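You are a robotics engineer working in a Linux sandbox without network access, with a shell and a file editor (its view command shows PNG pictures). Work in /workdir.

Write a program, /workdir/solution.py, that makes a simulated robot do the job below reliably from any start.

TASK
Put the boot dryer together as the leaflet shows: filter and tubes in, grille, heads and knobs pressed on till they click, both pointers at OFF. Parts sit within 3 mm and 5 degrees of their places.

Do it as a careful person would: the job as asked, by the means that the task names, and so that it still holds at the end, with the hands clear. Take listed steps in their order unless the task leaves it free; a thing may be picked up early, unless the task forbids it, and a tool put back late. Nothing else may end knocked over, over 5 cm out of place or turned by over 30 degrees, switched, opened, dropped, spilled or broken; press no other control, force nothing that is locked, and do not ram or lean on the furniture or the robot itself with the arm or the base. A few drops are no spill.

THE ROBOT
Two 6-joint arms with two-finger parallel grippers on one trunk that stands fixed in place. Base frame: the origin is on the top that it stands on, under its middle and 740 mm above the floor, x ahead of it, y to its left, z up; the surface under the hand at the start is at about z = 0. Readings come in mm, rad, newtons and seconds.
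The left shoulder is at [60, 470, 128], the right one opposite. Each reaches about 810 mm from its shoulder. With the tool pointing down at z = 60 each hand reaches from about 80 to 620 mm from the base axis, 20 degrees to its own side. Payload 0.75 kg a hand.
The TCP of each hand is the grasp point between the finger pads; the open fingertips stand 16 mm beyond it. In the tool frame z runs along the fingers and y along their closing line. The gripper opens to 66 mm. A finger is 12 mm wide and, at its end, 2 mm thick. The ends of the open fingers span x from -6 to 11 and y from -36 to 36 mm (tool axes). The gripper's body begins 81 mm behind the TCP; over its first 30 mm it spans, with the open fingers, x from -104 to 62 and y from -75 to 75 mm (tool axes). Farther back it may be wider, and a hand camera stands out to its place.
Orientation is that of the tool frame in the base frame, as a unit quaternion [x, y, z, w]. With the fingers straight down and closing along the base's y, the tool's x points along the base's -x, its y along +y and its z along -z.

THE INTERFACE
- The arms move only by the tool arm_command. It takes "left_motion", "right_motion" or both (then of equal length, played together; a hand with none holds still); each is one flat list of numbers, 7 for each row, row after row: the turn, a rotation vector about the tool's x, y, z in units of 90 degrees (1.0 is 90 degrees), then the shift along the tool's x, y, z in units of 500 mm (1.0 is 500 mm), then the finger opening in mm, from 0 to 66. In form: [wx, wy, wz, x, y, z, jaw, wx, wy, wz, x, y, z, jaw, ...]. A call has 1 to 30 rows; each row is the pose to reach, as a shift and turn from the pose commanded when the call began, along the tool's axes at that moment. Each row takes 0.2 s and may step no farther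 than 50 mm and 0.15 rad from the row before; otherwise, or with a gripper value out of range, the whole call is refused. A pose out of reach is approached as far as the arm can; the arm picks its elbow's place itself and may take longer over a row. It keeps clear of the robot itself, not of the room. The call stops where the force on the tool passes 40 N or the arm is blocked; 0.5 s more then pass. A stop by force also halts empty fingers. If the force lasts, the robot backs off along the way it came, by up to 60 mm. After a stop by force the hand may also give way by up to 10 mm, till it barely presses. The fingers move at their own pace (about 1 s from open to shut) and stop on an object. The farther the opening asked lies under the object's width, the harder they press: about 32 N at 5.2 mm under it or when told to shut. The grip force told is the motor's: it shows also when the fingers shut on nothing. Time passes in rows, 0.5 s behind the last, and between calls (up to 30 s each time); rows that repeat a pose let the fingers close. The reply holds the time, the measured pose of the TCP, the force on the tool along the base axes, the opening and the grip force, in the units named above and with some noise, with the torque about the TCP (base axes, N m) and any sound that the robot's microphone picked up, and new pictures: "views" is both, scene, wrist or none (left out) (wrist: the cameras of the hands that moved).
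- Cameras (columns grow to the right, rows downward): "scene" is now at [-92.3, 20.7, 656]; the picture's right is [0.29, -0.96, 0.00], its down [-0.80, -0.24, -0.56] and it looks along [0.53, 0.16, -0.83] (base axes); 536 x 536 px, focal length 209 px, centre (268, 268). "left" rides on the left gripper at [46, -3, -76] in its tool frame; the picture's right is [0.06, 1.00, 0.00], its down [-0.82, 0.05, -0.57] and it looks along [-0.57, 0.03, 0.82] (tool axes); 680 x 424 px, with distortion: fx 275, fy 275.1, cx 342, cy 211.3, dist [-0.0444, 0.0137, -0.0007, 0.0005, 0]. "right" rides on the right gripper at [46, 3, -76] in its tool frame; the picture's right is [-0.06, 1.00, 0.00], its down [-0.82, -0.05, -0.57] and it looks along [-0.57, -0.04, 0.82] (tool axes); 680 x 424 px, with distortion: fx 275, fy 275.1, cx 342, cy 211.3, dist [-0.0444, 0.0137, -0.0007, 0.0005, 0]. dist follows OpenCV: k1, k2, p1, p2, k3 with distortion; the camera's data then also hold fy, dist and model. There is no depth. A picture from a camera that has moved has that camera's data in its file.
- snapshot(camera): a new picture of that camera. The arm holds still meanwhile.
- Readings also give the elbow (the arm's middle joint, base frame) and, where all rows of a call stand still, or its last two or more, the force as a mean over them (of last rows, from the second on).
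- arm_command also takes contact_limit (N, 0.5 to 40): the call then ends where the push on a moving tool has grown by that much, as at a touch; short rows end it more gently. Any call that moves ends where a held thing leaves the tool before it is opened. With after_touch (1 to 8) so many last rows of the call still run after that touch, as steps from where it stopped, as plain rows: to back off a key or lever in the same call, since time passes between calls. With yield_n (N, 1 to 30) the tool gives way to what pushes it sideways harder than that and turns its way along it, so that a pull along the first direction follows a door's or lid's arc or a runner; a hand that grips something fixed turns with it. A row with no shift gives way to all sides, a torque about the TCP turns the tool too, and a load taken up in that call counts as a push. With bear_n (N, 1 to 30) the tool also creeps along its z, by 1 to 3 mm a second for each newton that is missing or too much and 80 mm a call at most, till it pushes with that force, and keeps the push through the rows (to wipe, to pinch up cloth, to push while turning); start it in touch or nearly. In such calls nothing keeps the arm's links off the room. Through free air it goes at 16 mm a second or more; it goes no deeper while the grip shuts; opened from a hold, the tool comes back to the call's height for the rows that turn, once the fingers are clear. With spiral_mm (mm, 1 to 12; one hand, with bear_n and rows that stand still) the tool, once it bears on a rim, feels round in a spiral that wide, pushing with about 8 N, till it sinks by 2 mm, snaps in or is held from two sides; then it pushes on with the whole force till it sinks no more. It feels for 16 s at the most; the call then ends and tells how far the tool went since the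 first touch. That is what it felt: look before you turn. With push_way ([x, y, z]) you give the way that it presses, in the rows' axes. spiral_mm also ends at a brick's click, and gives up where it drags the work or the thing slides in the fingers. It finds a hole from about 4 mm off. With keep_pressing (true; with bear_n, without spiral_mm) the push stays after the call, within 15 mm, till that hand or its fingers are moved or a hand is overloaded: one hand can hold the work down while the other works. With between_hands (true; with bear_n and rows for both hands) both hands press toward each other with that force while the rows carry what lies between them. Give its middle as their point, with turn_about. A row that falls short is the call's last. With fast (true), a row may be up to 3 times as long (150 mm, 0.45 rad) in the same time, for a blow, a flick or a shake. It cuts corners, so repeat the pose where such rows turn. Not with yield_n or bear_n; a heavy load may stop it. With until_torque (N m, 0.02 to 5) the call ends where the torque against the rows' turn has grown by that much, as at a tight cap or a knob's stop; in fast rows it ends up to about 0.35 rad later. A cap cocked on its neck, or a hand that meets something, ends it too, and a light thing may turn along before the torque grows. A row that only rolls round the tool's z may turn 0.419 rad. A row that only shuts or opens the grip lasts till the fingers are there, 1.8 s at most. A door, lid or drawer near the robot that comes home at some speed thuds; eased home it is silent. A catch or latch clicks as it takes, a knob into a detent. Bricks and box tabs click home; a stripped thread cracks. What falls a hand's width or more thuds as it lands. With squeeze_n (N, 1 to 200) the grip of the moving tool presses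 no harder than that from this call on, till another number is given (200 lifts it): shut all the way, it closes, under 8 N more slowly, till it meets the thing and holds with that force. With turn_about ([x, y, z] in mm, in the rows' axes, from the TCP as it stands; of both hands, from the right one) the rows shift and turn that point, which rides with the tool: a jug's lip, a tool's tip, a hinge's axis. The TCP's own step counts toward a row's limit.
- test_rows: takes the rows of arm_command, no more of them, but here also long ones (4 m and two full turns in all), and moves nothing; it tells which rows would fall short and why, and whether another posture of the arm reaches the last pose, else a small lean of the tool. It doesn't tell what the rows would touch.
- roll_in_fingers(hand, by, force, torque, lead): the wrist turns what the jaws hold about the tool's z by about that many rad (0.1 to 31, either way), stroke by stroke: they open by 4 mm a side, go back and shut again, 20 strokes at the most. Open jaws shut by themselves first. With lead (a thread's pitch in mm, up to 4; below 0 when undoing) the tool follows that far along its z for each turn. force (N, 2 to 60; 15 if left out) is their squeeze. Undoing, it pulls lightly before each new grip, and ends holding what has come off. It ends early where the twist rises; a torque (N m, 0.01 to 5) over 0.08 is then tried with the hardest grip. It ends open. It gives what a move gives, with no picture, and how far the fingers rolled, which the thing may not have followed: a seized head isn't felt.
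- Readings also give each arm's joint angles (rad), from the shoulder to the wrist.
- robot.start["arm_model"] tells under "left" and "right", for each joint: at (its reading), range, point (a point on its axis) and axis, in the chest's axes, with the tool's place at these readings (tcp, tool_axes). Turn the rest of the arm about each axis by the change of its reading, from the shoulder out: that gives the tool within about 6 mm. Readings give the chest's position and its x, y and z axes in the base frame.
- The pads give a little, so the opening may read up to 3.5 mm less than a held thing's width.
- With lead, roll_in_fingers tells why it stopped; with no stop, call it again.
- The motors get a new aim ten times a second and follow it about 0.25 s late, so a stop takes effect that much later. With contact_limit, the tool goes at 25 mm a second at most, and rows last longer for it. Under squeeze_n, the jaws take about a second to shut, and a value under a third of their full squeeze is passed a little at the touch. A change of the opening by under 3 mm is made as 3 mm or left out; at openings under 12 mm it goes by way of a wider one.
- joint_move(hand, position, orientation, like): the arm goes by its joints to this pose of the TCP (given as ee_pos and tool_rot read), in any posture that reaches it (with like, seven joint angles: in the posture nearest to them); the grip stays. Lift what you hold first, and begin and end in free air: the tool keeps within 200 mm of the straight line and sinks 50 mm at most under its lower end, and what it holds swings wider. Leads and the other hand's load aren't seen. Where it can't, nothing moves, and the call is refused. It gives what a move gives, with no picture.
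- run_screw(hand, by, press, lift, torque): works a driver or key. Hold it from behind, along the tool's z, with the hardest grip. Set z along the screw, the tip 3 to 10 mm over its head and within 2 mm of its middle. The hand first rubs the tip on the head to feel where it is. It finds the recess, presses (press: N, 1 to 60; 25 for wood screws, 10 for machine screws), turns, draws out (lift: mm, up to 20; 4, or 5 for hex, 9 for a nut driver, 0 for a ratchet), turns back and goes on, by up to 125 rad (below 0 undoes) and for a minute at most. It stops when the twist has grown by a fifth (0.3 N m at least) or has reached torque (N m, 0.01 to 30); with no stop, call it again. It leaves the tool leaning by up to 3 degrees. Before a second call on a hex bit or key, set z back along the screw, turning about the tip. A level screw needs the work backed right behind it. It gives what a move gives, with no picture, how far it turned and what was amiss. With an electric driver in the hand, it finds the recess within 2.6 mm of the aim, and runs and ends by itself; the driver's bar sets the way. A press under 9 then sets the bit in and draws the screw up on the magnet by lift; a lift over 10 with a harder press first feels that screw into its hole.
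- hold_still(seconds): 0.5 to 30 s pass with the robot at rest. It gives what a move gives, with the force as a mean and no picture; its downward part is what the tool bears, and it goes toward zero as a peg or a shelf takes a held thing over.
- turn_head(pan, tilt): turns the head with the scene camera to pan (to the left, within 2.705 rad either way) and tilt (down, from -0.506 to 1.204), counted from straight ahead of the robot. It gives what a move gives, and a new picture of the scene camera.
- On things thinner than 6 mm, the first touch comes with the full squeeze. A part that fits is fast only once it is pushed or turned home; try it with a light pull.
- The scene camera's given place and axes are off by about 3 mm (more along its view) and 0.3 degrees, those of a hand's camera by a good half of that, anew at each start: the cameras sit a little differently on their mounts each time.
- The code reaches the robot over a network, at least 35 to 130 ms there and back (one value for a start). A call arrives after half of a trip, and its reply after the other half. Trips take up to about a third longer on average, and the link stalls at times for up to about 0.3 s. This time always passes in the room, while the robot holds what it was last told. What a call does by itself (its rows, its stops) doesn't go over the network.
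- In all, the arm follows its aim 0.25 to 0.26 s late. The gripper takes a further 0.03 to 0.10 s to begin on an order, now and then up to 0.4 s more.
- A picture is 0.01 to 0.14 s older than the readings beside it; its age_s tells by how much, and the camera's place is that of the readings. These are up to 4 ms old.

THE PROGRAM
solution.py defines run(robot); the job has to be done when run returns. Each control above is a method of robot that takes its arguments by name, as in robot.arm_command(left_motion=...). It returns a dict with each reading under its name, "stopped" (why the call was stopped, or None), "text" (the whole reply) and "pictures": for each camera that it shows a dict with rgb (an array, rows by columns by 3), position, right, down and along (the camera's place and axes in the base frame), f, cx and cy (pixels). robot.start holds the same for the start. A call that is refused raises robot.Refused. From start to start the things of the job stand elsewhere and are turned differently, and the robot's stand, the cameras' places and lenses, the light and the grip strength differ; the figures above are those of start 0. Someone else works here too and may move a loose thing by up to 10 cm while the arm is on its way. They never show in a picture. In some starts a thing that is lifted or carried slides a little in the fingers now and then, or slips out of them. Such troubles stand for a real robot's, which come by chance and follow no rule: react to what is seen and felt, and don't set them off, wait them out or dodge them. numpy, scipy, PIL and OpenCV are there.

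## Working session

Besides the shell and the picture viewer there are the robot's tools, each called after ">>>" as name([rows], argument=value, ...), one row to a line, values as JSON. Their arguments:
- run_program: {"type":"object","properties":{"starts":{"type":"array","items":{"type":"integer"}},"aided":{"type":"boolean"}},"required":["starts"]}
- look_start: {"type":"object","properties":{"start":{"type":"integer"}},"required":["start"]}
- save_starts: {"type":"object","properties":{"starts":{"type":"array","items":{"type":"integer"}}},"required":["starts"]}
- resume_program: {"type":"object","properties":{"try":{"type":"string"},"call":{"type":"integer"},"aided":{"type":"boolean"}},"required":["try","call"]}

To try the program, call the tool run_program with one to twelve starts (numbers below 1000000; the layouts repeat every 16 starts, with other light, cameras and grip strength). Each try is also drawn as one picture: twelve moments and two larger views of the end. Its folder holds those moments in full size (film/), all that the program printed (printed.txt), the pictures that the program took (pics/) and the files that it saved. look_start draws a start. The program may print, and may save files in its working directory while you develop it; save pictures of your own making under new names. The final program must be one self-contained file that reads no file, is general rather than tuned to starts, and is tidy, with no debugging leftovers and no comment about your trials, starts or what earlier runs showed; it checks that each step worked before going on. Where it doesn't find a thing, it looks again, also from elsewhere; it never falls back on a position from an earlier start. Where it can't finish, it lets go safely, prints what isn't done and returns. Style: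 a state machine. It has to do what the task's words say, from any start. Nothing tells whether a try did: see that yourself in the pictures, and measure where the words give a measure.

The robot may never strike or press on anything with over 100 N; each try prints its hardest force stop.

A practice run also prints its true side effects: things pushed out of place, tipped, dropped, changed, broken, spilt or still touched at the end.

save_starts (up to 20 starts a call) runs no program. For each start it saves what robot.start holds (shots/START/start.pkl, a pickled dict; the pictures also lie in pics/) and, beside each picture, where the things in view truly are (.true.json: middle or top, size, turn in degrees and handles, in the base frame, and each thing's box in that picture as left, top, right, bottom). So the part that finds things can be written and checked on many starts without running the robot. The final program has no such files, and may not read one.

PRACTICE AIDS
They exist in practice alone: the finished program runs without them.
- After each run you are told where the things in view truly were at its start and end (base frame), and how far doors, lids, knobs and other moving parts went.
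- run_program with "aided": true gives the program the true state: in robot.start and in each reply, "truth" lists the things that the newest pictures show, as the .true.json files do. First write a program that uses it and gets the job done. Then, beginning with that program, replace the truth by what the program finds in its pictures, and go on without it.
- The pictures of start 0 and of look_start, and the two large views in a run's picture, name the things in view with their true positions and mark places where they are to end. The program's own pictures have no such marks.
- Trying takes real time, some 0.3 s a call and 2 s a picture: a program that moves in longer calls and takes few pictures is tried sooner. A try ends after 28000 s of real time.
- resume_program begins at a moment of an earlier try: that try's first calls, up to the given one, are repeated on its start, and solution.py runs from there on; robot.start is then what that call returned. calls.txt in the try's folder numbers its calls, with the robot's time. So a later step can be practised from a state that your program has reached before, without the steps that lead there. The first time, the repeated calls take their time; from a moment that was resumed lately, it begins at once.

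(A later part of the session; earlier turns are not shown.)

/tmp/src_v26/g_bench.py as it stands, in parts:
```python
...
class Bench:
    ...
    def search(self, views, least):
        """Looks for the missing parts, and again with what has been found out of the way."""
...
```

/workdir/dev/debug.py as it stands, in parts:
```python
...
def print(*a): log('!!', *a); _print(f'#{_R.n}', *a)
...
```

>>> run_program(starts=[533,534,535,536,537,538,539,540,541,542,543,544])

```text
start 533: the program ran to its end; ended at 936 s after 615 calls; force stops 0; side effects: none; picture: runs/071_start533/film.png
truly, at the start (base frame, mm): dryer base middle [407.0, 2.0, 44.0], turned 92.0 degrees; air filter middle [194.0, 235.0, 11.0], turned -54.0 degrees; boot tube middle [217.0, 364.0, 83.0], turned 97.0 degrees; boot tube middle [406.0, 273.0, 83.0], turned 121.0 degrees; glove tube middle [259.0, 282.0, 55.0], turned 87.0 degrees; glove tube middle [223.0, 150.0, 55.0], turned 145.0 degrees; filter grille middle [241.0, 43.0, 14.0], turned 14.0 degrees; heat knob middle [167.0, -105.0, 11.0], turned -76.0 degrees; timer knob middle [234.0, -127.0, 11.0], turned -162.0 degrees; boot head middle [144.0, -26.0, 25.0], turned -56.0 degrees; boot head middle [101.0, 256.0, 25.0], turned -42.0 degrees; glove head middle [116.0, -216.0, 23.0], turned 177.0 degrees; glove head middle [235.0, -66.0, 23.0], turned 10.0 degrees; leaflet middle [622.0, -57.0, 133.0], turned -88.0 degrees
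truly, at the end (base frame, mm): dryer base middle [407.0, 2.0, 44.0], turned 92.0 degrees; boot tube middle [360.0, 60.0, 149.0], turned 82.0 degrees; boot tube middle [364.0, -60.0, 149.0], turned 82.0 degrees; glove tube middle [398.0, 125.0, 121.0], turned -35.0 degrees; glove tube middle [406.0, -122.0, 121.0], turned 123.0 degrees; filter grille middle [443.0, 3.0, 80.0], turned -2.0 degrees; heat knob middle [456.0, -64.0, 77.0], turned 92.0 degrees; timer knob middle [451.0, 71.0, 77.0], turned 93.0 degrees; boot head middle [364.0, -60.0, 240.0], turned -61.0 degrees; boot head middle [360.0, 60.0, 240.0], turned 111.0 degrees; glove head middle [406.0, -122.0, 183.0], turned -177.0 degrees; glove head middle [398.0, 125.0, 183.0], turned 4.0 degrees
#615 The boot dryer is put together.
calls 615 cpu 63

start 534: the program ran to its end; ended at 887 s after 609 calls; force stops 0; side effects: none; picture: runs/071_start534/film.png
truly, at the start (base frame, mm): dryer base middle [431.0, 46.0, 44.0], turned -90.0 degrees; air filter middle [236.0, 188.0, 11.0], turned -54.0 degrees; boot tube middle [315.0, 479.0, 83.0], turned -80.0 degrees; boot tube middle [380.0, 303.0, 83.0], turned -79.0 degrees; glove tube middle [268.0, 329.0, 55.0], turned 137.0 degrees; glove tube middle [166.0, 188.0, 55.0], turned 46.0 degrees; filter grille middle [254.0, 37.0, 14.0], turned -111.0 degrees; heat knob middle [121.0, 26.0, 11.0], turned 163.0 degrees; timer knob middle [163.0, -108.0, 11.0], turned 40.0 degrees; boot head middle [129.0, 108.0, 25.0], turned -120.0 degrees; boot head middle [157.0, 315.0, 25.0], turned -49.0 degrees; glove head middle [262.0, -178.0, 23.0], turned -118.0 degrees; glove head middle [276.0, -93.0, 23.0], turned -62.0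 degrees; leaflet middle [641.0, 70.0, 133.0], turned -89.0 degrees
truly, at the end (base frame, mm): dryer base middle [431.0, 46.0, 44.0], turned -90.0 degrees; air filter middle [395.0, 46.0, 77.0], turned 61.0 degrees; boot tube middle [476.0, -15.0, 149.0], turned 174.0 degrees; boot tube middle [476.0, 105.0, 149.0], turned -99.0 degrees; glove tube middle [437.0, 170.0, 121.0], turned 127.0 degrees; glove tube middle [434.0, -78.0, 121.0], turned 8.0 degrees; filter grille middle [395.0, 46.0, 80.0], turned -108.0 degrees; heat knob middle [385.0, 114.0, 77.0], turned -91.0 degrees; timer knob middle [384.0, -22.0, 77.0], turned -91.0 degrees; boot head middle [476.0, -15.0, 240.0], turned 139.0 degrees; boot head middle [476.0, 105.0, 240.0], turned 88.0 degrees; glove head middle [434.0, -78.0, 183.0], turned -174.0 degrees; glove head middle [436.0, 170.0, 183.0], turned -56.0 degrees
#609 The boot dryer is put together.
calls 609 cpu 59

start 535: the program ran to its end; ended at 793 s after 572 calls; force stops 0; side effects: none; picture: runs/071_start535/film.png
truly, at the start (base frame, mm): dryer base middle [253.0, 66.0, 44.0], turned -128.0 degrees; air filter middle [294.0, 334.0, 11.0], turned 39.0 degrees; boot tube middle [543.0, 462.0, 83.0], turned 177.0 degrees; boot tube middle [422.0, 223.0, 83.0], turned -154.0 degrees; glove tube middle [357.0, 264.0, 55.0], turned 74.0 degrees; glove tube middle [363.0, 371.0, 55.0], turned 85.0 degrees; filter grille middle [130.0, 242.0, 14.0], turned -138.0 degrees; heat knob middle [32.0, 93.0, 11.0], turned -176.0 degrees; timer knob middle [-25.0, 202.0, 11.0], turned 143.0 degrees; boot head middle [189.0, 297.0, 25.0], turned -124.0 degrees; boot head middle [350.0, 492.0, 25.0],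 turned -144.0 degrees; glove head middle [-95.0, 146.0, 23.0], turned -128.0 degrees; glove head middle [52.0, 182.0, 23.0], turned -133.0 degrees; leaflet middle [531.0, -461.0, 133.0], turned 45.0 degrees
truly, at the end (base frame, mm): dryer base middle [253.0, 67.0, 44.0], turned -128.0 degrees; air filter middle [224.0, 89.0, 77.0], turned -31.0 degrees; boot tube middle [252.0, -8.0, 149.0], turned 96.0 degrees; boot tube middle [325.0, 87.0, 149.0], turned -177.0 degrees; glove tube middle [181.0, -35.0, 121.0], turned 28.0 degrees; glove tube middle [332.0, 162.0, 121.0], turned 45.0 degrees; filter grille middle [224.0, 88.0, 80.0], turned 143.0 degrees; heat knob middle [257.0, 148.0, 77.0], turned -127.0 degrees; timer knob middle [175.0, 41.0, 77.0], turned -127.0 degrees; boot head middle [252.0, -9.0, 240.0], turned -24.0 degrees; boot head middle [325.0, 87.0, 240.0], turned 162.0 degrees; glove head middle [181.0, -35.0, 183.0], turned -87.0 degrees; glove head middle [332.0, 162.0, 183.0], turned -81.0 degrees; leaflet middle [531.0, -461.0, 133.0], turned 45.0 degrees
#463 stroke: the part slipped out of the fingers
#572 The boot dryer is put together.
calls 572 cpu 62

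start 536: the program ran to its end; ended at 1077 s after 647 calls; force stops 0; side effects: none; picture: runs/071_start536/film.png
truly, at the start (base frame, mm): dryer base middle [372.0, 100.0, 44.0], turned -82.0 degrees; air filter middle [63.0, 226.0, 11.0], turned -128.0 degrees; boot tube middle [258.0, 341.0, 20.0], turned -145.0 degrees; boot tube middle [433.0, 339.0, 83.0], turned 18.0 degrees; glove tube middle [324.0, 438.0, 16.0], turned -67.0 degrees; glove tube middle [364.0, 355.0, 55.0], turned -80.0 degrees; filter grille middle [81.0, 70.0, 14.0], turned -91.0 degrees; heat knob middle [121.0, -49.0, 11.0], turned -71.0 degrees; timer knob middle [215.0, -61.0, 11.0], turned 21.0 degrees; boot head middle [212.0, 236.0, 25.0], turned -80.0 degrees; boot head middle [215.0, 316.0, 25.0], turned -2.0 degrees; glove head middle [215.0, -221.0, 23.0], turned -143.0 degrees; glove head middle [201.0, 136.0, 23.0], turned 172.0 degrees
truly, at the end (base frame, mm): dryer base middle [372.0, 100.0, 44.0], turned -82.0 degrees; air filter middle [337.0, 95.0, 77.0], turned -162.0 degrees; boot tube middle [425.0, 46.0, 149.0], turned 123.0 degrees; boot tube middle [410.0, 165.0, 149.0], turned -6.0 degrees; glove tube middle [394.0, -22.0, 121.0], turned -23.0 degrees; glove tube middle [361.0, 223.0, 121.0], turned -90.0 degrees; filter grille middle [337.0, 95.0, 80.0], turned -53.0 degrees; heat knob middle [318.0, 161.0, 77.0], turned -83.0 degrees; timer knob middle [336.0, 26.0, 77.0], turned -83.0 degrees; boot head middle [425.0, 46.0, 240.0], turned -163.0 degrees; boot head middle [410.0, 165.0, 240.0], turned -123.0 degrees; glove head middle [394.0, -22.0, 183.0], turned 74.0 degrees; glove head middle [361.0, 223.0, 183.0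], turned -175.0 degrees
#185 take: the timer knob isn't where it was
#647 The boot dryer is put together.
calls 647 cpu 84

start 537: the program ran to its end; ended at 827 s after 581 calls; force stops 0; side effects: none; picture: runs/071_start537/film.png
truly, at the start (base frame, mm): dryer base middle [427.0, 27.0, 44.0], turned -98.0 degrees; air filter middle [194.0, 76.0, 11.0], turned 176.0 degrees; boot tube middle [364.0, 387.0, 83.0], turned -152.0 degrees; boot tube middle [416.0, 240.0, 83.0], turned -72.0 degrees; glove tube middle [253.0, 294.0, 55.0], turned -70.0 degrees; glove tube middle [348.0, 282.0, 55.0], turned -71.0 degrees; filter grille middle [155.0, -18.0, 14.0], turned -79.0 degrees; heat knob middle [265.0, -21.0, 11.0], turned 128.0 degrees; timer knob middle [205.0, -139.0, 11.0], turned 139.0 degrees; boot head middle [142.0, 148.0, 25.0], turned -170.0 degrees; boot head middle [168.0, 289.0, 25.0], turned 115.0 degrees; glove head middle [70.0, -222.0, 23.0], turned -59.0 degrees; glove head middle [273.0, 70.0, 23.0], turned -12.0 degrees; leaflet middle [662.0, 65.0, 133.0], turned -92.0 degrees
truly, at the end (base frame, mm): dryer base middle [427.0, 27.0, 44.0], turned -98.0 degrees; air filter middle [390.0, 33.0, 77.0], turned -164.0 degrees; boot tube middle [480.0, 80.0, 149.0], turned 176.0 degrees; boot tube middle [463.0, -39.0, 149.0], turned 22.0 degrees; glove tube middle [413.0, -96.0, 121.0], turned 152.0 degrees; glove tube middle [450.0, 149.0, 121.0], turned -96.0 degrees; filter grille middle [391.0, 32.0, 80.0], turned -45.0 degrees; heat knob middle [391.0, 101.0, 77.0], turned -98.0 degrees; timer knob middle [371.0, -33.0, 77.0], turned -98.0 degrees; boot head middle [463.0, -39.0, 240.0],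 turned 125.0 degrees; boot head middle [480.0, 80.0, 240.0], turned 28.0 degrees; glove head middle [413.0, -96.0, 183.0], turned 22.0 degrees; glove head middle [451.0, 149.0, 184.0], turned 8.0 degrees
#581 The boot dryer is put together.
calls 581 cpu 61

start 538: the program ran to its end; ended at 956 s after 610 calls; force stops 0; side effects: none; picture: runs/071_start538/film.png
truly, at the start (base frame, mm): dryer base middle [361.0, 88.0, 44.0], turned -91.0 degrees; air filter middle [44.0, 193.0, 11.0], turned 8.0 degrees; boot tube middle [287.0, 490.0, 83.0], turned 126.0 degrees; boot tube middle [431.0, 310.0, 83.0], turned 124.0 degrees; glove tube middle [333.0, 415.0, 55.0], turned -91.0 degrees; glove tube middle [206.0, 264.0, 55.0], turned -89.0 degrees; filter grille middle [195.0, 85.0, 14.0], turned -93.0 degrees; heat knob middle [185.0, -43.0, 11.0], turned -52.0 degrees; timer knob middle [277.0, -158.0, 11.0], turned -28.0 degrees; boot head middle [107.0, 108.0, 25.0], turned -142.0 degrees; boot head middle [214.0, 357.0, 25.0], turned 176.0 degrees; glove head middle [245.0, -269.0, 23.0], turned -48.0 degrees; glove head middle [117.0, -21.0, 23.0], turned -156.0 degrees; leaflet middle [587.0, 140.0, 133.0], turned -92.0 degrees
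truly, at the end (base frame, mm): dryer base middle [361.0, 88.0, 44.0], turned -91.0 degrees; air filter middle [325.0, 89.0, 77.0], turned 49.0 degrees; boot tube middle [408.0, 147.0, 149.0], turned 72.0 degrees; boot tube middle [405.0, 27.0, 149.0], turned 115.0 degrees; glove tube middle [364.0, -37.0, 121.0], turned 136.0 degrees; glove tube middle [369.0, 212.0, 121.0], turned -78.0 degrees; filter grille middle [325.0, 89.0, 80.0], turned -89.0 degrees; heat knob middle [317.0, 157.0, 77.0], turned -91.0 degrees; timer knob middle [314.0, 21.0, 77.0], turned -91.0 degrees; boot head middle [408.0, 147.0, 240.0], turned -101.0 degrees; boot head middle [405.0, 27.0, 240.0], turned -95.0 degrees; glove head middle [364.0, -37.0, 183.0], turned -175.0 degrees; glove head middle [369.0, 212.0, 183.0], turned -115.0 degrees
#610 The boot dryer is put together.
calls 610 cpu 75

start 539: the program ran to its end; ended at 932 s after 627 calls; force stops 0; side effects: none; picture: runs/071_start539/film.png
truly, at the start (base frame, mm): dryer base middle [435.0, 41.0, 44.0], turned -100.0 degrees; air filter middle [257.0, 196.0, 11.0], turned -16.0 degrees; boot tube middle [486.0, 402.0, 83.0], turned -114.0 degrees; boot tube middle [397.0, 272.0, 83.0], turned -14.0 degrees; glove tube middle [332.0, 343.0, 55.0], turned -9.0 degrees; glove tube middle [268.0, 310.0, 55.0], turned -44.0 degrees; filter grille middle [264.0, 108.0, 14.0], turned -76.0 degrees; heat knob middle [272.0, -133.0, 11.0], turned -27.0 degrees; timer knob middle [171.0, -140.0, 11.0], turned 95.0 degrees; boot head middle [164.0, 160.0, 25.0], turned -172.0 degrees; boot head middle [88.0, 272.0, 25.0], turned -77.0 degrees; glove head middle [127.0, -63.0, 23.0], turned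 -115.0 degrees; glove head middle [197.0, -31.0, 23.0], turned -84.0 degrees; leaflet middle [669.0, 61.0, 133.0], turned -89.0 degrees
truly, at the end (base frame, mm): dryer base middle [435.0, 41.0, 44.0], turned -100.0 degrees; air filter middle [399.0, 47.0, 77.0], turned 17.0 degrees; boot tube middle [469.0, -26.0, 149.0], turned 138.0 degrees; boot tube middle [490.0, 93.0, 149.0], turned -32.0 degrees; glove tube middle [418.0, -82.0, 121.0], turned 50.0 degrees; glove tube middle [461.0, 163.0, 121.0], turned -61.0 degrees; filter grille middle [399.0, 47.0, 80.0], turned -66.0 degrees; heat knob middle [401.0, 116.0, 77.0], turned -100.0 degrees; timer knob middle [378.0, -18.0, 77.0], turned -100.0 degrees; boot head middle [469.0, -26.0, 240.0], turned 171.0 degrees; boot head middle [490.0, 93.0, 240.0], turned 62.0 degrees; glove head middle [418.0, -82.0, 183.0], turned -119.0 degrees; glove head middle [461.0, 163.0, 183.0], turned -15.0 degrees
#329 align: the left arm is held up
#627 The boot dryer is put together.
calls 627 cpu 69

start 540: the program ran to its end; ended at 849 s after 563 calls; force stops 0; side effects: none; picture: runs/071_start540/film.png
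truly, at the start (base frame, mm): dryer base middle [403.0, 96.0, 44.0], turned -95.0 degrees; air filter middle [240.0, 314.0, 11.0], turned -125.0 degrees; boot tube middle [353.0, 488.0, 83.0], turned 89.0 degrees; boot tube middle [363.0, 372.0, 83.0], turned 179.0 degrees; glove tube middle [249.0, 434.0, 55.0], turned 59.0 degrees; glove tube middle [395.0, 303.0, 55.0], turned -60.0 degrees; filter grille middle [221.0, 23.0, 14.0], turned -174.0 degrees; heat knob middle [254.0, -57.0, 11.0], turned -79.0 degrees; timer knob middle [201.0, -166.0, 11.0], turned -8.0 degrees; boot head middle [159.0, 192.0, 25.0], turned -106.0 degrees; boot head middle [165.0, 367.0, 25.0], turned 157.0 degrees; glove head middle [291.0, -165.0, 23.0], turned -143.0 degrees; glove head middle [118.0, -1.0, 23.0], turned 138.0 degrees
truly, at the end (base frame, mm): dryer base middle [403.0, 96.0, 44.0], turned -95.0 degrees; boot tube middle [443.0, 33.0, 149.0], turned 54.0 degrees; boot tube middle [453.0, 152.0, 149.0], turned 157.0 degrees; glove tube middle [419.0, 219.0, 121.0], turned -46.0 degrees; glove tube middle [398.0, -28.0, 121.0], turned 41.0 degrees; filter grille middle [367.0, 99.0, 80.0], turned -149.0 degrees; heat knob middle [363.0, 168.0, 77.0], turned -95.0 degrees; timer knob middle [352.0, 32.0, 77.0], turned -95.0 degrees; boot head middle [453.0, 152.0, 240.0], turned -33.0 degrees; boot head middle [443.0, 33.0, 240.0], turned -83.0 degrees; glove head middle [398.0, -28.0, 183.0], turned -179.0 degrees; glove head middle [419.0, 219.0, 183.0], turned -173.0 degrees
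#563 The boot dryer is put together.
calls 563 cpu 61

start 541: the program ran to its end; ended at 927 s after 654 calls; force stops 0; side effects: none; picture: runs/071_start541/film.png
truly, at the start (base frame, mm): dryer base middle [431.0, 14.0, 44.0], turned -89.0 degrees; air filter middle [199.0, 273.0, 11.0], turned -50.0 degrees; boot tube middle [429.0, 462.0, 83.0], turned -173.0 degrees; boot tube middle [422.0, 335.0, 83.0], turned -27.0 degrees; glove tube middle [291.0, 298.0, 55.0], turned -25.0 degrees; glove tube middle [455.0, 231.0, 55.0], turned -130.0 degrees; filter grille middle [181.0, 90.0, 14.0], turned -15.0 degrees; heat knob middle [216.0, -137.0, 11.0], turned 64.0 degrees; timer knob middle [285.0, -102.0, 11.0], turned -114.0 degrees; boot head middle [283.0, 102.0, 25.0], turned 77.0 degrees; boot head middle [221.0, 374.0, 25.0], turned -83.0 degrees; glove head middle [227.0, -246.0, 23.0], turned -126.0 degrees; glove head middle [285.0, -19.0, 23.0], turned -126.0 degrees; leaflet middle [664.0, -4.0, 133.0], turned -90.0 degrees
truly, at the end (base frame, mm): dryer base middle [431.0, 14.0, 44.0], turned -89.0 degrees; air filter middle [395.0, 14.0, 77.0], turned -110.0 degrees; boot tube middle [475.0, 75.0, 149.0], turned 149.0 degrees; boot tube middle [478.0, -44.0, 149.0], turned 63.0 degrees; glove tube middle [439.0, -109.0, 121.0], turned -145.0 degrees; glove tube middle [434.0, 138.0, 121.0], turned 118.0 degrees; filter grille middle [395.0, 14.0, 80.0], turned -30.0 degrees; heat knob middle [384.0, 81.0, 77.0], turned -88.0 degrees; timer knob middle [387.0, -55.0, 77.0], turned -88.0 degrees; boot head middle [478.0, -44.0, 240.0], turned 80.0 degrees; boot head middle [475.0, 75.0, 240.0], turned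 152.0 degrees; glove head middle [439.0, -109.0, 183.0], turned -95.0 degrees; glove head middle [434.0, 138.0, 184.0], turned -143.0 degrees
#654 The boot dryer is put together.
calls 654 cpu 70

start 542: the program ran to its end; ended at 837 s after 586 calls; force stops 0; side effects: none; picture: runs/071_start542/film.png
truly, at the start (base frame, mm): dryer base middle [400.0, 113.0, 44.0], turned -91.0 degrees; air filter middle [146.0, 269.0, 11.0], turned -97.0 degrees; boot tube middle [339.0, 413.0, 83.0], turned 56.0 degrees; boot tube middle [449.0, 338.0, 83.0], turned 1.0 degrees; glove tube middle [271.0, 383.0, 55.0], turned 73.0 degrees; glove tube middle [227.0, 198.0, 55.0], turned 58.0 degrees; filter grille middle [256.0, 80.0, 14.0], turned 88.0 degrees; heat knob middle [98.0, -40.0, 11.0], turned 77.0 degrees; timer knob middle [165.0, -117.0, 11.0], turned -167.0 degrees; boot head middle [78.0, 184.0, 25.0], turned -8.0 degrees; boot head middle [35.0, 273.0, 25.0], turned -93.0 degrees; glove head middle [214.0, -53.0, 23.0], turned 14.0 degrees; glove head middle [124.0, 84.0, 23.0], turned -157.0 degrees
truly, at the end (base frame, mm): dryer base middle [400.0, 113.0, 44.0], turned -91.0 degrees; boot tube middle [444.0, 52.0, 149.0], turned 24.0 degrees; boot tube middle [446.0, 172.0, 149.0], turned -18.0 degrees; glove tube middle [408.0, 237.0, 121.0], turned -36.0 degrees; glove tube middle [403.0, -11.0, 121.0], turned 71.0 degrees; filter grille middle [364.0, 114.0, 80.0], turned 46.0 degrees; heat knob middle [355.0, 182.0, 77.0], turned -92.0 degrees; timer knob middle [353.0, 46.0, 77.0], turned -92.0 degrees; boot head middle [444.0, 52.0, 240.0], turned 149.0 degrees; boot head middle [446.0, 172.0, 240.0],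 turned 80.0 degrees; glove head middle [408.0, 237.0, 183.0], turned 13.0 degrees; glove head middle [403.0, -11.0, 183.0], turned 152.0 degrees
#586 The boot dryer is put together.
calls 586 cpu 61

start 543: the program ran to its end; ended at 910 s after 547 calls; force stops 0; side effects: none; picture: runs/071_start543/film.png
truly, at the start (base frame, mm): dryer base middle [412.0, 18.0, 44.0], turned -90.0 degrees; air filter middle [317.0, 239.0, 11.0], turned -54.0 degrees; boot tube middle [469.0, 414.0, 83.0], turned -72.0 degrees; boot tube middle [470.0, 285.0, 83.0], turned 84.0 degrees; glove tube middle [310.0, 327.0, 55.0], turned 49.0 degrees; glove tube middle [408.0, 250.0, 55.0], turned -84.0 degrees; filter grille middle [261.0, 33.0, 14.0], turned -78.0 degrees; heat knob middle [122.0, 28.0, 11.0], turned 43.0 degrees; timer knob middle [187.0, -72.0, 11.0], turned 17.0 degrees; boot head middle [201.0, 144.0, 25.0], turned -74.0 degrees; boot head middle [73.0, 276.0, 25.0], turned -114.0 degrees; glove head middle [79.0, -169.0, 23.0], turned 164.0 degrees; glove head middle [263.0, -63.0, 23.0], turned -139.0 degrees; leaflet middle [652.0, 142.0, 133.0], turned -87.0 degrees
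truly, at the end (base frame, mm): dryer base middle [414.0, 17.0, 44.0], turned -90.0 degrees; air filter middle [378.0, 18.0, 77.0], turned 168.0 degrees; boot tube middle [46.0, -86.0, 20.0], turned -82.0 degrees; boot tube middle [533.0, 147.0, 21.0], turned -176.0 degrees; glove tube middle [531.0, 30.0, 16.0], turned 18.0 degrees; glove tube middle [418.0, -106.0, 121.0], turned -157.0 degrees; filter grille middle [378.0, 17.0, 80.0], turned -85.0 degrees; heat knob middle [368.0, 85.0, 77.0], turned -89.0 degrees; timer knob middle [368.0, -51.0, 77.0], turned -91.0 degrees; boot head middle [201.0, 144.0, 25.0], turned -74.0 degrees; boot head middle [73.0, 276.0, 25.0], turned -114.0 degrees; glove head middle [418.0, -107.0, 184.0], turned 119.0 degrees; glove head middle [207.0, -123.0, 23.0], turned -90.0 degrees
#540 choose: the glove tube can't be gripped
#541 choose: the glove tube can't be gripped
#542 choose: the glove tube can't be gripped
#543 choose: the glove tube can't be gripped
#544 choose: the glove tube can't be gripped
#545 choose: the glove tube can't be gripped
#546 choose: the glove tube can't be gripped
#547 choose: the glove tube can't be gripped
#547 Not done: glove tube, boot tube, boot tube, glove head, boot head, boot head
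calls 547 cpu 133

start 544: the program ran to its end; ended at 991 s after 635 calls; force stops 0; side effects: none; picture: runs/071_start544/film.png
truly, at the start (base frame, mm): dryer base middle [438.0, 13.0, 44.0], turned -92.0 degrees; air filter middle [209.0, 228.0, 11.0], turned 125.0 degrees; boot tube middle [352.0, 393.0, 83.0], turned 51.0 degrees; boot tube middle [412.0, 269.0, 83.0], turned 98.0 degrees; glove tube middle [326.0, 319.0, 55.0], turned -92.0 degrees; glove tube middle [293.0, 238.0, 55.0], turned -90.0 degrees; filter grille middle [257.0, -7.0, 14.0], turned -120.0 degrees; heat knob middle [304.0, -85.0, 11.0], turned 12.0 degrees; timer knob middle [272.0, -186.0, 11.0], turned -135.0 degrees; boot head middle [211.0, 138.0, 25.0], turned -123.0 degrees; boot head middle [271.0, 396.0, 25.0], turned 120.0 degrees; glove head middle [86.0, -184.0, 23.0], turned 52.0 degrees; glove head middle [125.0, -52.0, 23.0], turned 101.0 degrees; leaflet middle [655.0, 50.0, 133.0], turned -92.0 degrees
truly, at the end (base frame, mm): dryer base middle [438.0, 13.0, 44.0], turned -92.0 degrees; air filter middle [402.0, 15.0, 77.0], turned 92.0 degrees; boot tube middle [485.0, 71.0, 149.0], turned 14.0 degrees; boot tube middle [481.0, -49.0, 149.0], turned -164.0 degrees; glove tube middle [447.0, 137.0, 121.0], turned -167.0 degrees; glove tube middle [438.0, -111.0, 121.0], turned 135.0 degrees; filter grille middle [402.0, 14.0, 80.0], turned -105.0 degrees; heat knob middle [395.0, 83.0, 77.0], turned -93.0 degrees; timer knob middle [389.0, -53.0, 77.0], turned -92.0 degrees; boot head middle [481.0, -49.0, 240.0], turned -143.0 degrees; boot head middle [485.0, 71.0, 240.0], turned -167.0 degrees; glove head middle [439.0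, -111.0, 184.0], turned 8.0 degrees; glove head middle [447.0, 136.0, 183.0], turned 143.0 degrees
#165 approach: the timer knob isn't where it was
#635 The boot dryer is put together.
calls 635 cpu 69
```

```bash
cd /workdir && grep -n "APPROACH\|RESULT\|lost\|heard\|!!\|CHECK" runs/071_start543/trace.txt | cut -c1-190 | sed -n 10,70p
```

```text
192:   RESULT heat knob@[371.2  89.1  75.9] lean 2 yaw -86.7 rel [ 0.2 -0.  -0.3] survey turn 3.4 
197:#189 t=344.4 cpu=35 APPROACH left heat knob@[371.1  89.6  76.2] lean 0 yaw -86.7 tilt 20 aside=False
216:   RESULT heat knob@[371.4  89.3  76.3] lean 2 yaw -89.5 rel [0.1 0.1 0.1] survey turn 0.6 
221:#208 t=371.7 cpu=37 APPROACH right timer knob@[190.8 -69.8  10.2] lean 0 yaw 0.0 tilt 10 aside=False
225:#212 t=380.5 cpu=38 APPROACH right timer knob@[192.5 -67.8  10.2] lean 0 yaw 17.0 tilt 10 aside=False
261:   #248 t=424.9 arm_command {} | heard: snap
267:   RESULT timer knob@[371.1 -46.1  76.5] lean 2 yaw -90.3 rel [ 0.1 -0.2  0.2] survey turn -0.1 
272:#254 t=436.9 cpu=40 APPROACH left glove tube@[316.9 337.   55. ] lean 0 yaw 0.0 tilt 10 aside=False
321:   RESULT glove tube@[422.5 146.  121.2] lean 0 yaw -18.1 rel [-0.  -0.   0.3] survey turn 72.0 
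326:#301 t=498.1 cpu=45 APPROACH left glove tube@[418.2 258.6  55. ] lean 0 yaw 0.0 tilt 44 aside=False
381:   RESULT glove tube@[ 421.5 -101.7  121.4] lean 2 yaw -66.1 rel [0.3 0.3 0.3] survey turn 24.0 
386:#358 t=575.9 cpu=50 APPROACH left boot tube@[473.7 290.   82.5] lean 0 yaw 0.0 tilt 20 aside=False
430:   RESULT boot tube@[462.9  82.3 148.5] lean 0 yaw -18.0 rel [-0.1  0.3  0.1] survey turn 72.0 
435:#402 t=636.2 cpu=55 APPROACH left boot tube@[480.2 428.6  82.5] lean 0 yaw 0.0 tilt 55 aside=False
491:   RESULT boot tube@[462.3 -38.3 148.6] lean 0 yaw -102.1 rel [ 0.1 -0.7  0.1] survey turn -12.0 
496:#462 t=724.3 cpu=62 APPROACH right glove head@[  82.  -167.6   23. ] lean 0 yaw 0.0 tilt 10 aside=False
512:   CHECK True glove tube@[ 422.  -102.4  121.8] lean 0 yaw -66.1 rel [ 0.1 -0.5  0.6] lean 0.0
526:   #492 t=764.8 arm_command {} | heard: thud
528:   #493 t=765.9 arm_command {} | heard: thud, thud, thud
539:   #503 t=776.0 arm_command {} | heard: snap
545:   RESULT glove head@[ 423.2 -102.   182.2] lean 2 yaw -42.1 rel [ 0.2  2.3 -2. ] survey turn 24.0 
548:   lost glove tube@[423.2 145.6 120.9] lean 0 yaw -18.0
549:   lost boot tube@[463.2  81.6 148.4] lean 0 yaw -18.0
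550:   lost boot tube@[463.  -38.4 148.5] lean 0 yaw -102.1
551:   lost glove head@[270.4 -59.2  23. ] lean 0 yaw 0.0
572:!! choose: the glove tube can't be gripped
578:!! choose: the glove tube can't be gripped
584:!! choose: the glove tube can't be gripped
590:!! choose: the glove tube can't be gripped
596:!! choose: the glove tube can't be gripped
602:!! choose: the glove tube can't be gripped
608:!! choose: the glove tube can't be gripped
614:!! choose: the glove tube can't be gripped
616:!! Not done: glove tube, boot tube, boot tube, glove head, boot head, boot head
```

View /workdir/runs/071_start543/film.png

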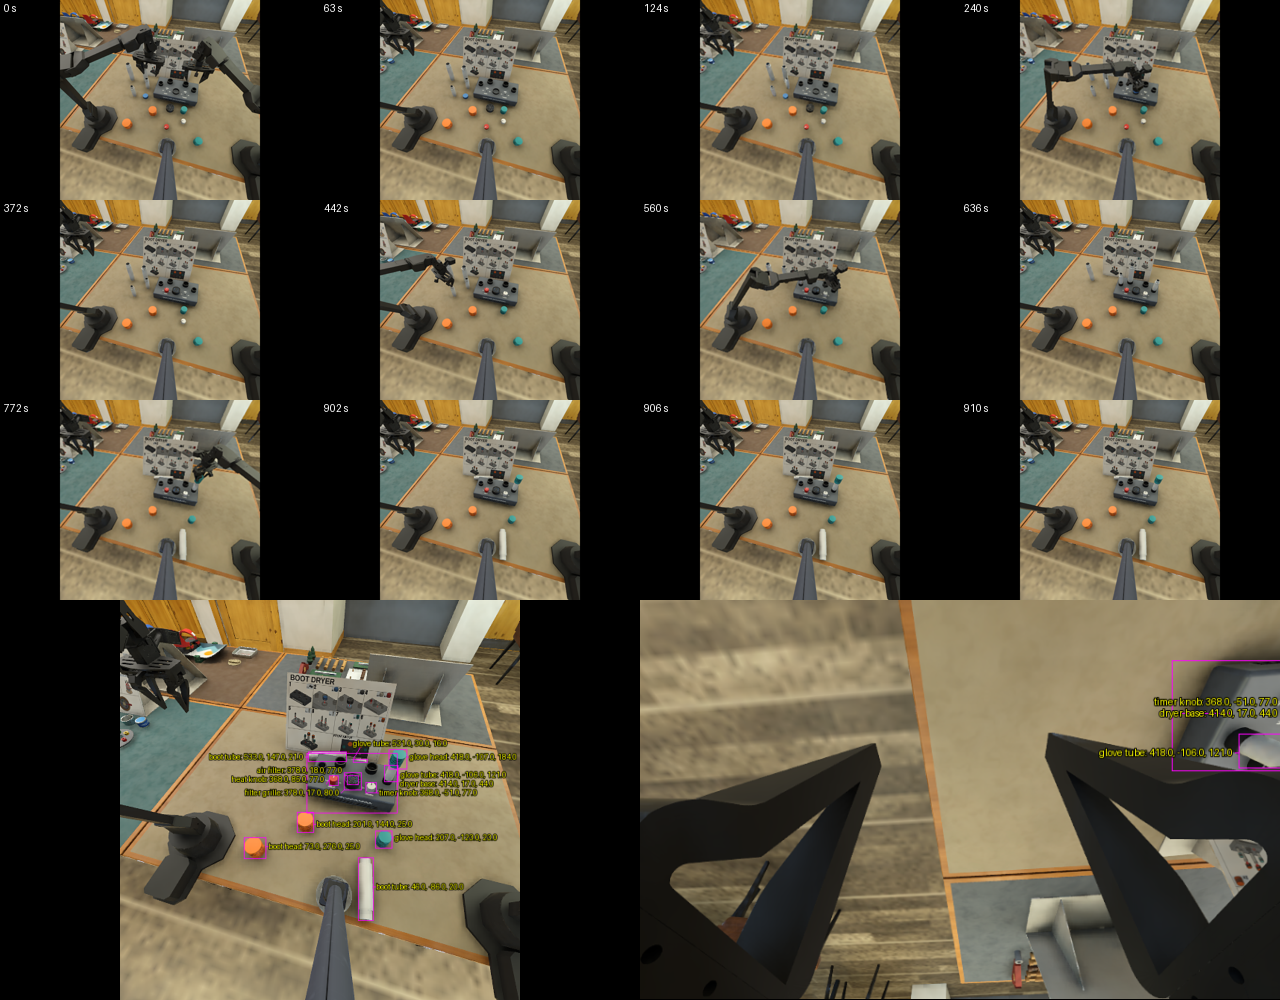

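```bash
cd /workdir && sed -n 496,572p runs/071_start543/trace.txt | cut -c1-190
```

```text
#462 t=724.3 cpu=62 APPROACH right glove head@[  82.  -167.6   23. ] lean 0 yaw 0.0 tilt 10 aside=False
   #464 fit glove head: m=0.95 n=136 s=0.48 d=[ 2.9  4.  -1. ] [-0.5  0.1 -0. ]
   #465 fit-scene dryer base: m=0.83 n=285 s=0.42 d=[0.6 1.7 0. ] [-0.  -0.   0.1]
#465 t=732.0 cpu=62 TAKE
   #467 fit glove head: m=0.94 n=135 s=0.50 d=[-0.3 -0.2  0.2] [-0.1  0.1  0. ]
   settled [-0.1 -0.4 -0.3] [-0.1 -0.  -0.2] #468
   settled [-0.2 -0.6  0. ] [-0.1 -0.1 -0.1] #470
#471 t=738.8 cpu=63 LIFT
   #473 fit glove head: m=0.94 n=69 s=0.50 d=[ 0.3 -0.5  0.2] [ 0.3 -0.2  0. ]
   #473 fit glove head: m=0.96 n=69 s=0.52 d=[ 0.3 -0.4  0.8] [ 3.3 -0.8  0. ]
   pads in part [-0.2  0.7 23.3] gap 40.3 glove head@[  83.9 -166.    65.7] lean 1 yaw -0.1 
#473 t=740.2 cpu=63 CARRY
   #476 fit glove head: m=0.97 n=69 s=0.50 d=[-0.   0.1  0.5] [ 2.9 -0.5 -0. ]
   #476 fit glove head: m=0.94 n=69 s=0.48 d=[-0.1 -0.1 -0.1] [-0.8  0.3  0. ]
   pads in part [ 0.1  1.8 22.7] gap 40.3 glove head@[ 455.5 -141.1  224.4] lean 3 yaw -42.1 
   #476 fit glove tube: m=0.87 n=327 s=0.57 d=[-0.1 -0.7  0.8] [ 0.1  0.1 -0. ]
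   CHECK True glove tube@[ 422.  -102.4  121.8] lean 0 yaw -66.1 rel [ 0.1 -0.5  0.6] lean 0.0
#476 t=748.5 cpu=63 ALIGN
   #479 fit glove head: m=0.96 n=69 s=0.44 d=[-0.1  0.1 -0.1] [ 0.1  0.1 -0. ]
   #479 fit glove head: m=0.97 n=69 s=0.45 d=[-0.1  0.1 -0.1] [ 0.1  0.2 -0. ]
   pads in part [ 0.1  1.7 22.7] gap 40.3 glove head@[ 423.6 -103.3  211.8] lean 0 yaw -42.6 
   #479 fit glove tube: m=1.00 n=58 s=0.54 d=[-0.5 -0.2 -0. ] [-0.  0. -0.]
   settled [-0.   0.3  2.1] [ 0.2 -0.4  0.1] #485
#485 t=757.7 cpu=63 PRESS
   #486 push 0 h=20.6 off [-0.5 -0.2] F [-2.8 -3.6 -1.5] gap 40.3
   #487 push 4 h=17.7 off [-1.4 -0.7] F [0.7 0.9 1.2] gap 40.3
   #488 push 1 h=17.5 off [-2.7 -1.6] F [-1.6 -2.7 -1.9] gap 40.3
   #489 push 4 h=15.5 off [-3.1 -2.2] F [-2.6 -1.7 -1.5] gap 40.3
   #490 push 2 h=15.0 off [-3.7 -2.6] F [-3.2 -4.4 -1.9] gap 40.3
   #491 push 6 h=9.7 off [-1.8 -4.1] F [-3.5 -3.9 -1.4] gap 40.3
   #492 t=764.8 arm_command {} | heard: thud
   #492 push 0 h=10.0 off [ 0. -1.] F [1.7 2.3 1.5] gap 40.3
   #493 t=765.9 arm_command {} | heard: thud, thud, thud
   #493 push 4 h=8.4 off [ 0.9 -0.1] F [3.6 3.3 7.5] gap 40.3
   #494 push 2 h=6.7 off [ 1.1 -0.2] F [4.2 3.7 7.2] gap 40.3
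   #495 push 1 h=6.1 off [ 0.9 -0.7] F [4.  3.6 7.9] gap 40.3
   #496 push 4 h=5.9 off [ 0.8 -1. ] F [4.  3.6 9.5] gap 40.3
   #497 push 8 h=5.5 off [ 0.7 -1.9] F [ 4.3  1.8 12. ] gap 40.3
   #498 push 11 h=5.2 off [ 0.7 -3. ] F [-1.1 -4.4  9.4] gap 40.3
   #499 push 15 h=5.0 off [ 0.9 -3.7] F [ 2.6  0.9 17.2] gap 40.3
   #500 push 18 h=4.9 off [ 0.9 -4.5] F [-3.1 -3.3 16. ] gap 40.3
   #501 push 22 h=2.2 off [ 1.5 -5.3] F [-1.3 -1.9 19.2] gap 40.3
   #502 push 19 h=1.9 off [ 2.1 -5.8] F [ 1.4 -0.3 20.7] gap 40.3
   #503 t=776.0 arm_command {} | heard: snap
   #503 push 22 h=-1.2 off [ 2.9 -6.3] F [-0.9 -2.5 17.7] gap 40.3
#504 t=777.9 cpu=64 STROKE
#509 t=784.6 cpu=64 VERIFY
   #510 fit dryer base: m=0.91 n=85 s=0.54 d=[ 0.2  1.5 -0.2] [ 0.1 -0.   0.1]
   #510 fit glove head: m=0.85 n=135 s=0.43 d=[ 1.4  2.6 -2.1] [ 2.  -0.1  0.1]
   RESULT glove head@[ 423.2 -102.   182.2] lean 2 yaw -42.1 rel [ 0.2  2.3 -2. ] survey turn 24.0 
#510 t=784.6 cpu=64 SURVEY
   #512 fit-scene dryer base: m=0.82 n=256 s=0.47 d=[0.7 3.1 0. ] [ 0.  -0.   0.3]
   lost glove tube@[423.2 145.6 120.9] lean 0 yaw -18.0
   lost boot tube@[463.2  81.6 148.4] lean 0 yaw -18.0
   lost boot tube@[463.  -38.4 148.5] lean 0 yaw -102.1
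   lost glove head@[270.4 -59.2  23. ] lean 0 yaw 0.0
#512 t=790.8 cpu=64 CALIBRATE
#512 t=790.8 cpu=64 SEARCH
   #516 fit dryer base: m=0.83 n=289 s=0.53 d=[-0.4  1.1 -0.1] [ 0.  -0.   0.1]
   #519 fit dryer base: m=0.91 n=254 s=0.55 d=[0.2 0.5 0.2] [ 0. -0. -0.]
   #521 fit dryer base: m=0.93 n=432 s=0.68 d=[0.8 1.  0.3] [ 0.  -0.1  0. ]
   #523 fit dryer base: m=0.91 n=316 s=0.65 d=[0.3 0.2 0.1] [-0.  -0.1  0. ]
   #525 fit dryer base: none
   #530 fit dryer base: m=0.94 n=391 s=0.67 d=[-0.3  0.4  0.3] [0.  0.1 0. ]
   #532 fit dryer base: m=0.94 n=370 s=0.56 d=[-1.2  0.5  1.8] [ 0.   0.2 -0. ]
   #535 fit dryer base: m=0.89 n=318 s=0.62 d=[-0.3  0.3  0.4] [ 0.1 -0.   0.1]
   #537 fit dryer base: m=0.92 n=420 s=0.57 d=[-0.3  0.6  1. ] [0.1 0.  0. ]
   #539 fit dryer base: m=0.68 n=62 s=0.36 d=[-0.7  0.4  0.9] [0.  0.1 0. ]
   #540 search ['glove tube', 'boot tube', 'boot tube', 'glove head'] 1.15 
      glove head@[ 211.9 -118.8   23. ] lean 0 yaw 0.0 r=1.54 
      boot tube@[ 47.2 -81.9  20. ] lean 90 yaw 8.0 r=1.29
   #540 search ['glove tube', 'boot tube'] 1.15
   #540 search ['glove tube', 'boot tube'] 0.95 
      boot tube@[536.4 150.8  20. ] lean 90 yaw 103.2 r=1.05 
      glove tube@[537.2  37.   15.5] lean 90 yaw 102.4 r=0.97
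#540 t=868.0 cpu=119 CHOOSE
!! choose: the glove tube can't be gripped
```

```bash
cd /workdir && grep -n "thud" runs/0[3-7]*/trace.txt | cut -c1-140; cat dev/jumps.py | head -40
```

```text
runs/036_start124/trace.txt:900:   #603 t=884.5 arm_command {} | heard: thud / stops so far: 4, the hardest at 62 N
runs/039_start136/trace.txt:628:   #579 t=819.2 arm_command {} | heard: thud / stopped in row 6 (left hand): the held thing left the tool; t
runs/043_start211/trace.txt:628:   #598 t=954.4 arm_command {} | heard: thud / stopped in row 8 (left hand): the held thing left the tool; t
runs/043_start307/trace.txt:276:   #246 t=363.4 arm_command {} | heard: thud, thud / stopped in row 10 (left hand): the held thing left the 
runs/043_start307/trace.txt:620:   #608 t=1007.1 arm_command {} | heard: thud / stopped in row 8 (left hand): the held thing left the tool; 
runs/044_start409/trace.txt:434:   #384 t=555.2 arm_command {} | heard: thud / stopped in row 20 (left hand): the held thing left the tool; 
runs/045_start414/trace.txt:427:   #370 t=536.5 arm_command {} | heard: thud
runs/045_start414/trace.txt:428:   #371 t=542.7 arm_command {} | left hand out of reach, approached as far as the arm can: row 28 (row 28: j
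runs/045_start421/trace.txt:146:   #136 t=228.4 arm_command {} | heard: thud / stopped in row 10 (right hand): the held thing left the tool;
runs/067_start507/trace.txt:576:   #524 t=823.1 arm_command {} | heard: thud, thud / stopped in row 16 (right hand): the held thing left the
runs/071_start543/trace.txt:526:   #492 t=764.8 arm_command {} | heard: thud
runs/071_start543/trace.txt:528:   #493 t=765.9 arm_command {} | heard: thud, thud, thud
import sys; sys.path.insert(0,'/workdir/dev')
from load import *
for d in sorted(sum([glob.glob(f'/workdir/runs/{a}*') for a in sys.argv[1:]], [])):
    try: log = pickle.load(open(d + '/log.pkl', 'rb'))[0]
    except Exception: continue
    prev = None
    for n, (call, kw, r) in enumerate(log):
        if 'truth' not in r or 'clock' not in r: continue
        if prev is not None:
            for name in {o['name'] for o in r['truth']}:
                A = [o for o in prev['truth'] if o['name'] == name]; B = [o for o in r['truth'] if o['name'] == name]
                if len(A) != len(B): continue
                for a in A:
                    if min(np.linalg.norm(np.subtract(a['centre'], b['centre'])) for b in B) < 12: continue
                    b = max(B, key=lambda b: min(np.linalg.norm(np.subtract(x['centre'], b['centre'])) for x in A))
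                    hands = [(s, np.linalg.norm(np.subtract(prev[s + '_ee_pos'], a['centre'])), np.linalg.norm(np.subtract(r[s + '_ee_pos'], a['centre'])), prev[s + '_finger_gap'], r[s + '_finger_gap']) for s in ('left', 'right')]
                    h = min(hands, key=lambda h: min(h[1:3]))
                    if h[1] < 75 and h[3] < 60 and name != 'dryer base' and not r['stopped']: continue
                    print(os.path.basename(d), n, f"t={r['clock']}", name, a['centre'], '->', b['centre'], f"tilt {b['tilt']} d={np.linalg.norm(np.subtract(a['centre'], b['centre'])[:2]):.0f} hand {h[0]} {h[1]:.0f}->{h[2]:.0f} gap {h[3]}->{h[4]}", (r['stopped'] or '')[-25:])
        prev = r
```

```bash
cd /workdir && awk '/^#4[2-6][0-9] |   #4[3-6][0-9] /' runs/047_start459/trace.txt | cut -c1-140 | sed -n 1,60p; cat dev/pushes.py | head -30
```

```text
#422 t=642.4 cpu=61 VERIFY
#423 t=642.4 cpu=61 SURVEY
#425 t=648.0 cpu=62 CALIBRATE
#425 t=648.0 cpu=62 CHOOSE
#425 t=648.0 cpu=62 APPROACH right glove head@[126.8 -63.6  23. ] lean 0 yaw 0.0 tilt 20 aside=False
#429 t=657.1 cpu=62 TAKE
   #431 fit glove head: m=0.88 n=136 s=0.39 d=[-0.  -0.3  0.1] [-0.1  0.2  0. ]
#436 t=665.6 cpu=62 LIFT
   #438 fit glove head: m=0.99 n=76 s=0.47 d=[0.  0.2 0.3] [-0.   0.3 -0. ]
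   #438 fit glove head: m=0.96 n=76 s=0.48 d=[0.  0.2 0.3] [ 0.   0.3 -0. ]
#438 t=667.0 cpu=63 CARRY
   #441 fit glove head: m=0.92 n=76 s=0.39 d=[ 0.1 -0.2  0.1] [-0.3 -0.3 -0. ]
   #441 fit glove head: m=0.95 n=76 s=0.39 d=[ 0.1 -0.2  0.1] [-0.4 -0.3 -0. ]
   #441 fit glove tube: m=0.86 n=317 s=0.48 d=[-0.6 -0.5  2.4] [-0.1  0.2  0. ]
#441 t=675.9 cpu=63 ALIGN
   #444 fit glove head: m=0.92 n=76 s=0.40 d=[-0.1  0.1 -0. ] [ 0.2  0.1 -0. ]
   #444 fit glove head: m=0.91 n=76 s=0.40 d=[-0.1  0.1  0. ] [ 0.2  0.1 -0. ]
   #444 fit glove tube: m=0.89 n=100 s=0.46 d=[ 0.   0.7 -0.1] [ 0.1  0.  -0. ]
#446 t=681.5 cpu=64 PRESS
   #447 push 0 h=12.1 off [0.4 0.3] F [4.2 4.5 1.1] gap 40.2
   #448 push 0 h=8.6 off [0.4 0.7] F [4.1 4.4 4.6] gap 40.2
   #449 push 0 h=7.8 off [0.5 0.6] F [3.1 3.  4.2] gap 40.2
   #450 push 4 h=7.7 off [-0.8 -0.7] F [-1.2 -0.5  2.1] gap 40.2
   #451 push 7 h=7.3 off [-1.  -0.6] F [0.2 1.  4.8] gap 40.2
   #452 push 10 h=4.7 off [-2.  -1.1] F [0.8 0.8 6.7] gap 40.2
   #453 push 8 h=4.2 off [-2.3 -1.1] F [0.3 0.6 6.8] gap 40.2
   #454 push 11 h=3.8 off [-2.1 -1.3] F [-1.1 -1.2  9.5] gap 40.5
   #455 push 15 h=2.9 off [-2. -1.] F [ 1.7  2.4 15. ] gap 40.5
   #456 push 14 h=2.8 off [-2.  -0.9] F [ 0.6  0.7 13.4] gap 40.5
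   #457 push 17 h=2.1 off [-1.9 -1.1] F [ 0.4  0.3 16. ] gap 40.5
   #458 push 21 h=1.5 off [-1.9 -1. ] F [ 2.4  1.6 20.8] gap 40.2
   #459 t=696.1 arm_command {} | heard: snap
   #459 push 24 h=-2.6 off [-2.5 -2. ] F [ 0.9 -0.3 21.4] gap 40.5
#459 t=696.1 cpu=64 STROKE
#465 t=705.3 cpu=64 VERIFY
   #466 fit dryer base: m=0.79 n=127 s=0.42 d=[-0.9  0.2  0.9] [0.1 0.2 0.1]
   #466 fit glove head: m=0.94 n=137 s=0.48 d=[ 0.7  1.1 -2.6] [-0.3  0.9  0. ]
#466 t=705.3 cpu=64 SURVEY
   #468 fit-scene dryer base: m=0.90 n=267 s=0.50 d=[-0.9  1.4  0. ] [-0.  0.  0.]
#468 t=711.9 cpu=65 CALIBRATE
#468 t=711.9 cpu=65 CHOOSE
#468 t=711.9 cpu=65 APPROACH left boot head@[ 84.9 272.6  25. ] lean 0 yaw 0.0 tilt 37 aside=False
import sys,re,glob,os
want = sys.argv[1]
for d in sorted(sum([glob.glob(f'/workdir/runs/{a}*') for a in sys.argv[2:]], [])):
    kind = None; line = ''
    for l in open(d + '/trace.txt'):
        m = re.search(r'APPROACH (\w+) (.*?)@.* tilt (\S+) aside=(\w+)', l)
        if m:
            side, kind, tilt, aside = m.groups()
            if want in kind: line += f' [{side[0]}{tilt}]'
        if not kind or want not in kind: continue
        m = re.search(r'#(\d+) push (\d+) h=(\S+) off \[(.*?)\] F \[(.*?)\]', l)
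        if m: line += f' {float(m.group(3)):.0f}/{float(m.group(5).split()[2]):.0f}'
        m = re.search(r'pads in part \[(.*?)\]', l)
        if m: pads = m.group(1).split()[2]
        if ' PRESS' in l: line += f' P({pads})'
        if ' TAMP' in l: line += ' T'
        if 'snap' in l: line += '*'
        m = re.search(r'RESULT.*rel \[(.*?)\].*truth \[(.*?)\]', l)
        if m: line += f' =({m.group(1).split()[2]},{m.group(2).split()[2]})'
    print(os.path.basename(d)[4:], line[:330])
```

```bash
cd /workdir && cat > dev/headstats.py <<'EOF'
import sys, re, glob, os, numpy as np
np.set_printoptions(precision=1, suppress=True, linewidth=200)
P = []
for f in sorted(sum([glob.glob(f'/workdir/runs/{a}*/trace.txt') for a in sys.argv[1:]], [])):
    cur = None
    for l in open(f):
        m = re.search(r'APPROACH (\w+) (.*?)@.* tilt (\S+) aside=(\w+)', l)
        if m: side, kind, tilt, aside = m.groups()
        m = re.search(r'^#(\d+) t=\S+ cpu=\d+ (\w+)', l)
        if m:
            cur = None
            if m[2] == 'PRESS' and 'head' in kind: cur = dict(run=f.split('/')[3], n=int(m[1]), side=side, kind=kind, tilt=tilt, rows=[]); P.append(cur)
        m = re.search(r'#(\d+) push (\d+) h=(\S+) off \[(.*?)\] F \[(.*?)\]', l)
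        if m and cur: cur['rows'].append([int(m[2]), float(m[3]), *map(float, m[4].split()), *map(float, m[5].split())])
if __name__ == '__main__':
    out = []
    for p in P:
        r = np.array(p['rows'])
        if len(r) < 2: continue
        off = np.hypot(r[:, 2], r[:, 3]); h = r[:, 1]
        k = np.argmax(h < 14)
        entry = off[max(k - 1, 0):k + 1].max()
        drop = -np.diff(h); d = drop[(h[1:] < 14) & (h[:-1] > 3.5)]
        out.append((entry, off.max(), d.max() if len(d) else 0, p))
    a = np.array([o[:3] for o in out]); print(len(a))
    print(np.percentile(a, [50, 75, 90, 95, 99, 100], axis=0).T)
    for o in sorted(out, key=lambda o: -o[0])[:14]: print(np.array(o[:3]), {k: v for k, v in o[3].items() if k != 'rows'})
    for s in ('left', 'right'):
        for k in ('glove head', 'boot head'):
            b = np.array([o[:3] for o in out if o[3]['side'] == s and o[3]['kind'] == k]); print(s, k, len(b), np.percentile(b, [50, 90], axis=0).T.ravel() if len(b) else '')
EOF
python3 dev/headstats.py 039 04 05 06 07
```

```text
499
[[1.1 1.6 2.6 3.3 4.6 6. ]
 [4.4 5.3 6.2 6.9 7.7 9.7]
 [3.8 4.3 5.  5.3 6.3 8.2]]
[6.  6.  8.2] {'run': '066_start493', 'n': 579, 'side': 'right', 'kind': 'boot head', 'tilt': '37'}
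[5.8 7.  4.8] {'run': '067_start506', 'n': 533, 'side': 'left', 'kind': 'boot head', 'tilt': '30'}
[5.  5.  4.6] {'run': '039_start141', 'n': 498, 'side': 'right', 'kind': 'glove head', 'tilt': '20'}
[4.9 5.6 3.1] {'run': '056_start467', 'n': 528, 'side': 'left', 'kind': 'boot head', 'tilt': '30'}
[4.8 6.7 4.2] {'run': '044_start407', 'n': 407, 'side': 'left', 'kind': 'glove head', 'tilt': '10'}
[4.6 4.6 3.7] {'run': '071_start533', 'n': 575, 'side': 'left', 'kind': 'boot head', 'tilt': '20'}
[4.6 4.9 6.2] {'run': '067_start505', 'n': 507, 'side': 'right', 'kind': 'boot head', 'tilt': '37'}
[4.5 6.9 5.3] {'run': '071_start543', 'n': 485, 'side': 'right', 'kind': 'glove head', 'tilt': '10'}
[4.4 4.7 4.6] {'run': '067_start512', 'n': 547, 'side': 'left', 'kind': 'boot head', 'tilt': '37'}
[4.3 5.  3.4] {'run': '039_start144', 'n': 606, 'side': 'right', 'kind': 'boot head', 'tilt': '37'}
[4.2 4.7 5.2] {'run': '046_start443', 'n': 663, 'side': 'right', 'kind': 'boot head', 'tilt': '44'}
[4.2 5.7 3. ] {'run': '056_start463', 'n': 663, 'side': 'right', 'kind': 'boot head', 'tilt': '37'}
[4.  4.  2.4] {'run': '039_start144', 'n': 554, 'side': 'right', 'kind': 'glove head', 'tilt': '10'}
[4.  5.1 3.7] {'run': '044_start411', 'n': 514, 'side': 'left', 'kind': 'boot head', 'tilt': '37'}
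left glove head 136 [1.  1.9 3.7 5.4 3.5 4.9]
left boot head 178 [1.  2.5 4.9 6.5 3.9 4.9]
right glove head 114 [1.1 2.8 3.8 5.7 3.7 4.9]
right boot head 67 [1.2 3.2 5.2 6.4 3.9 5.4]
```

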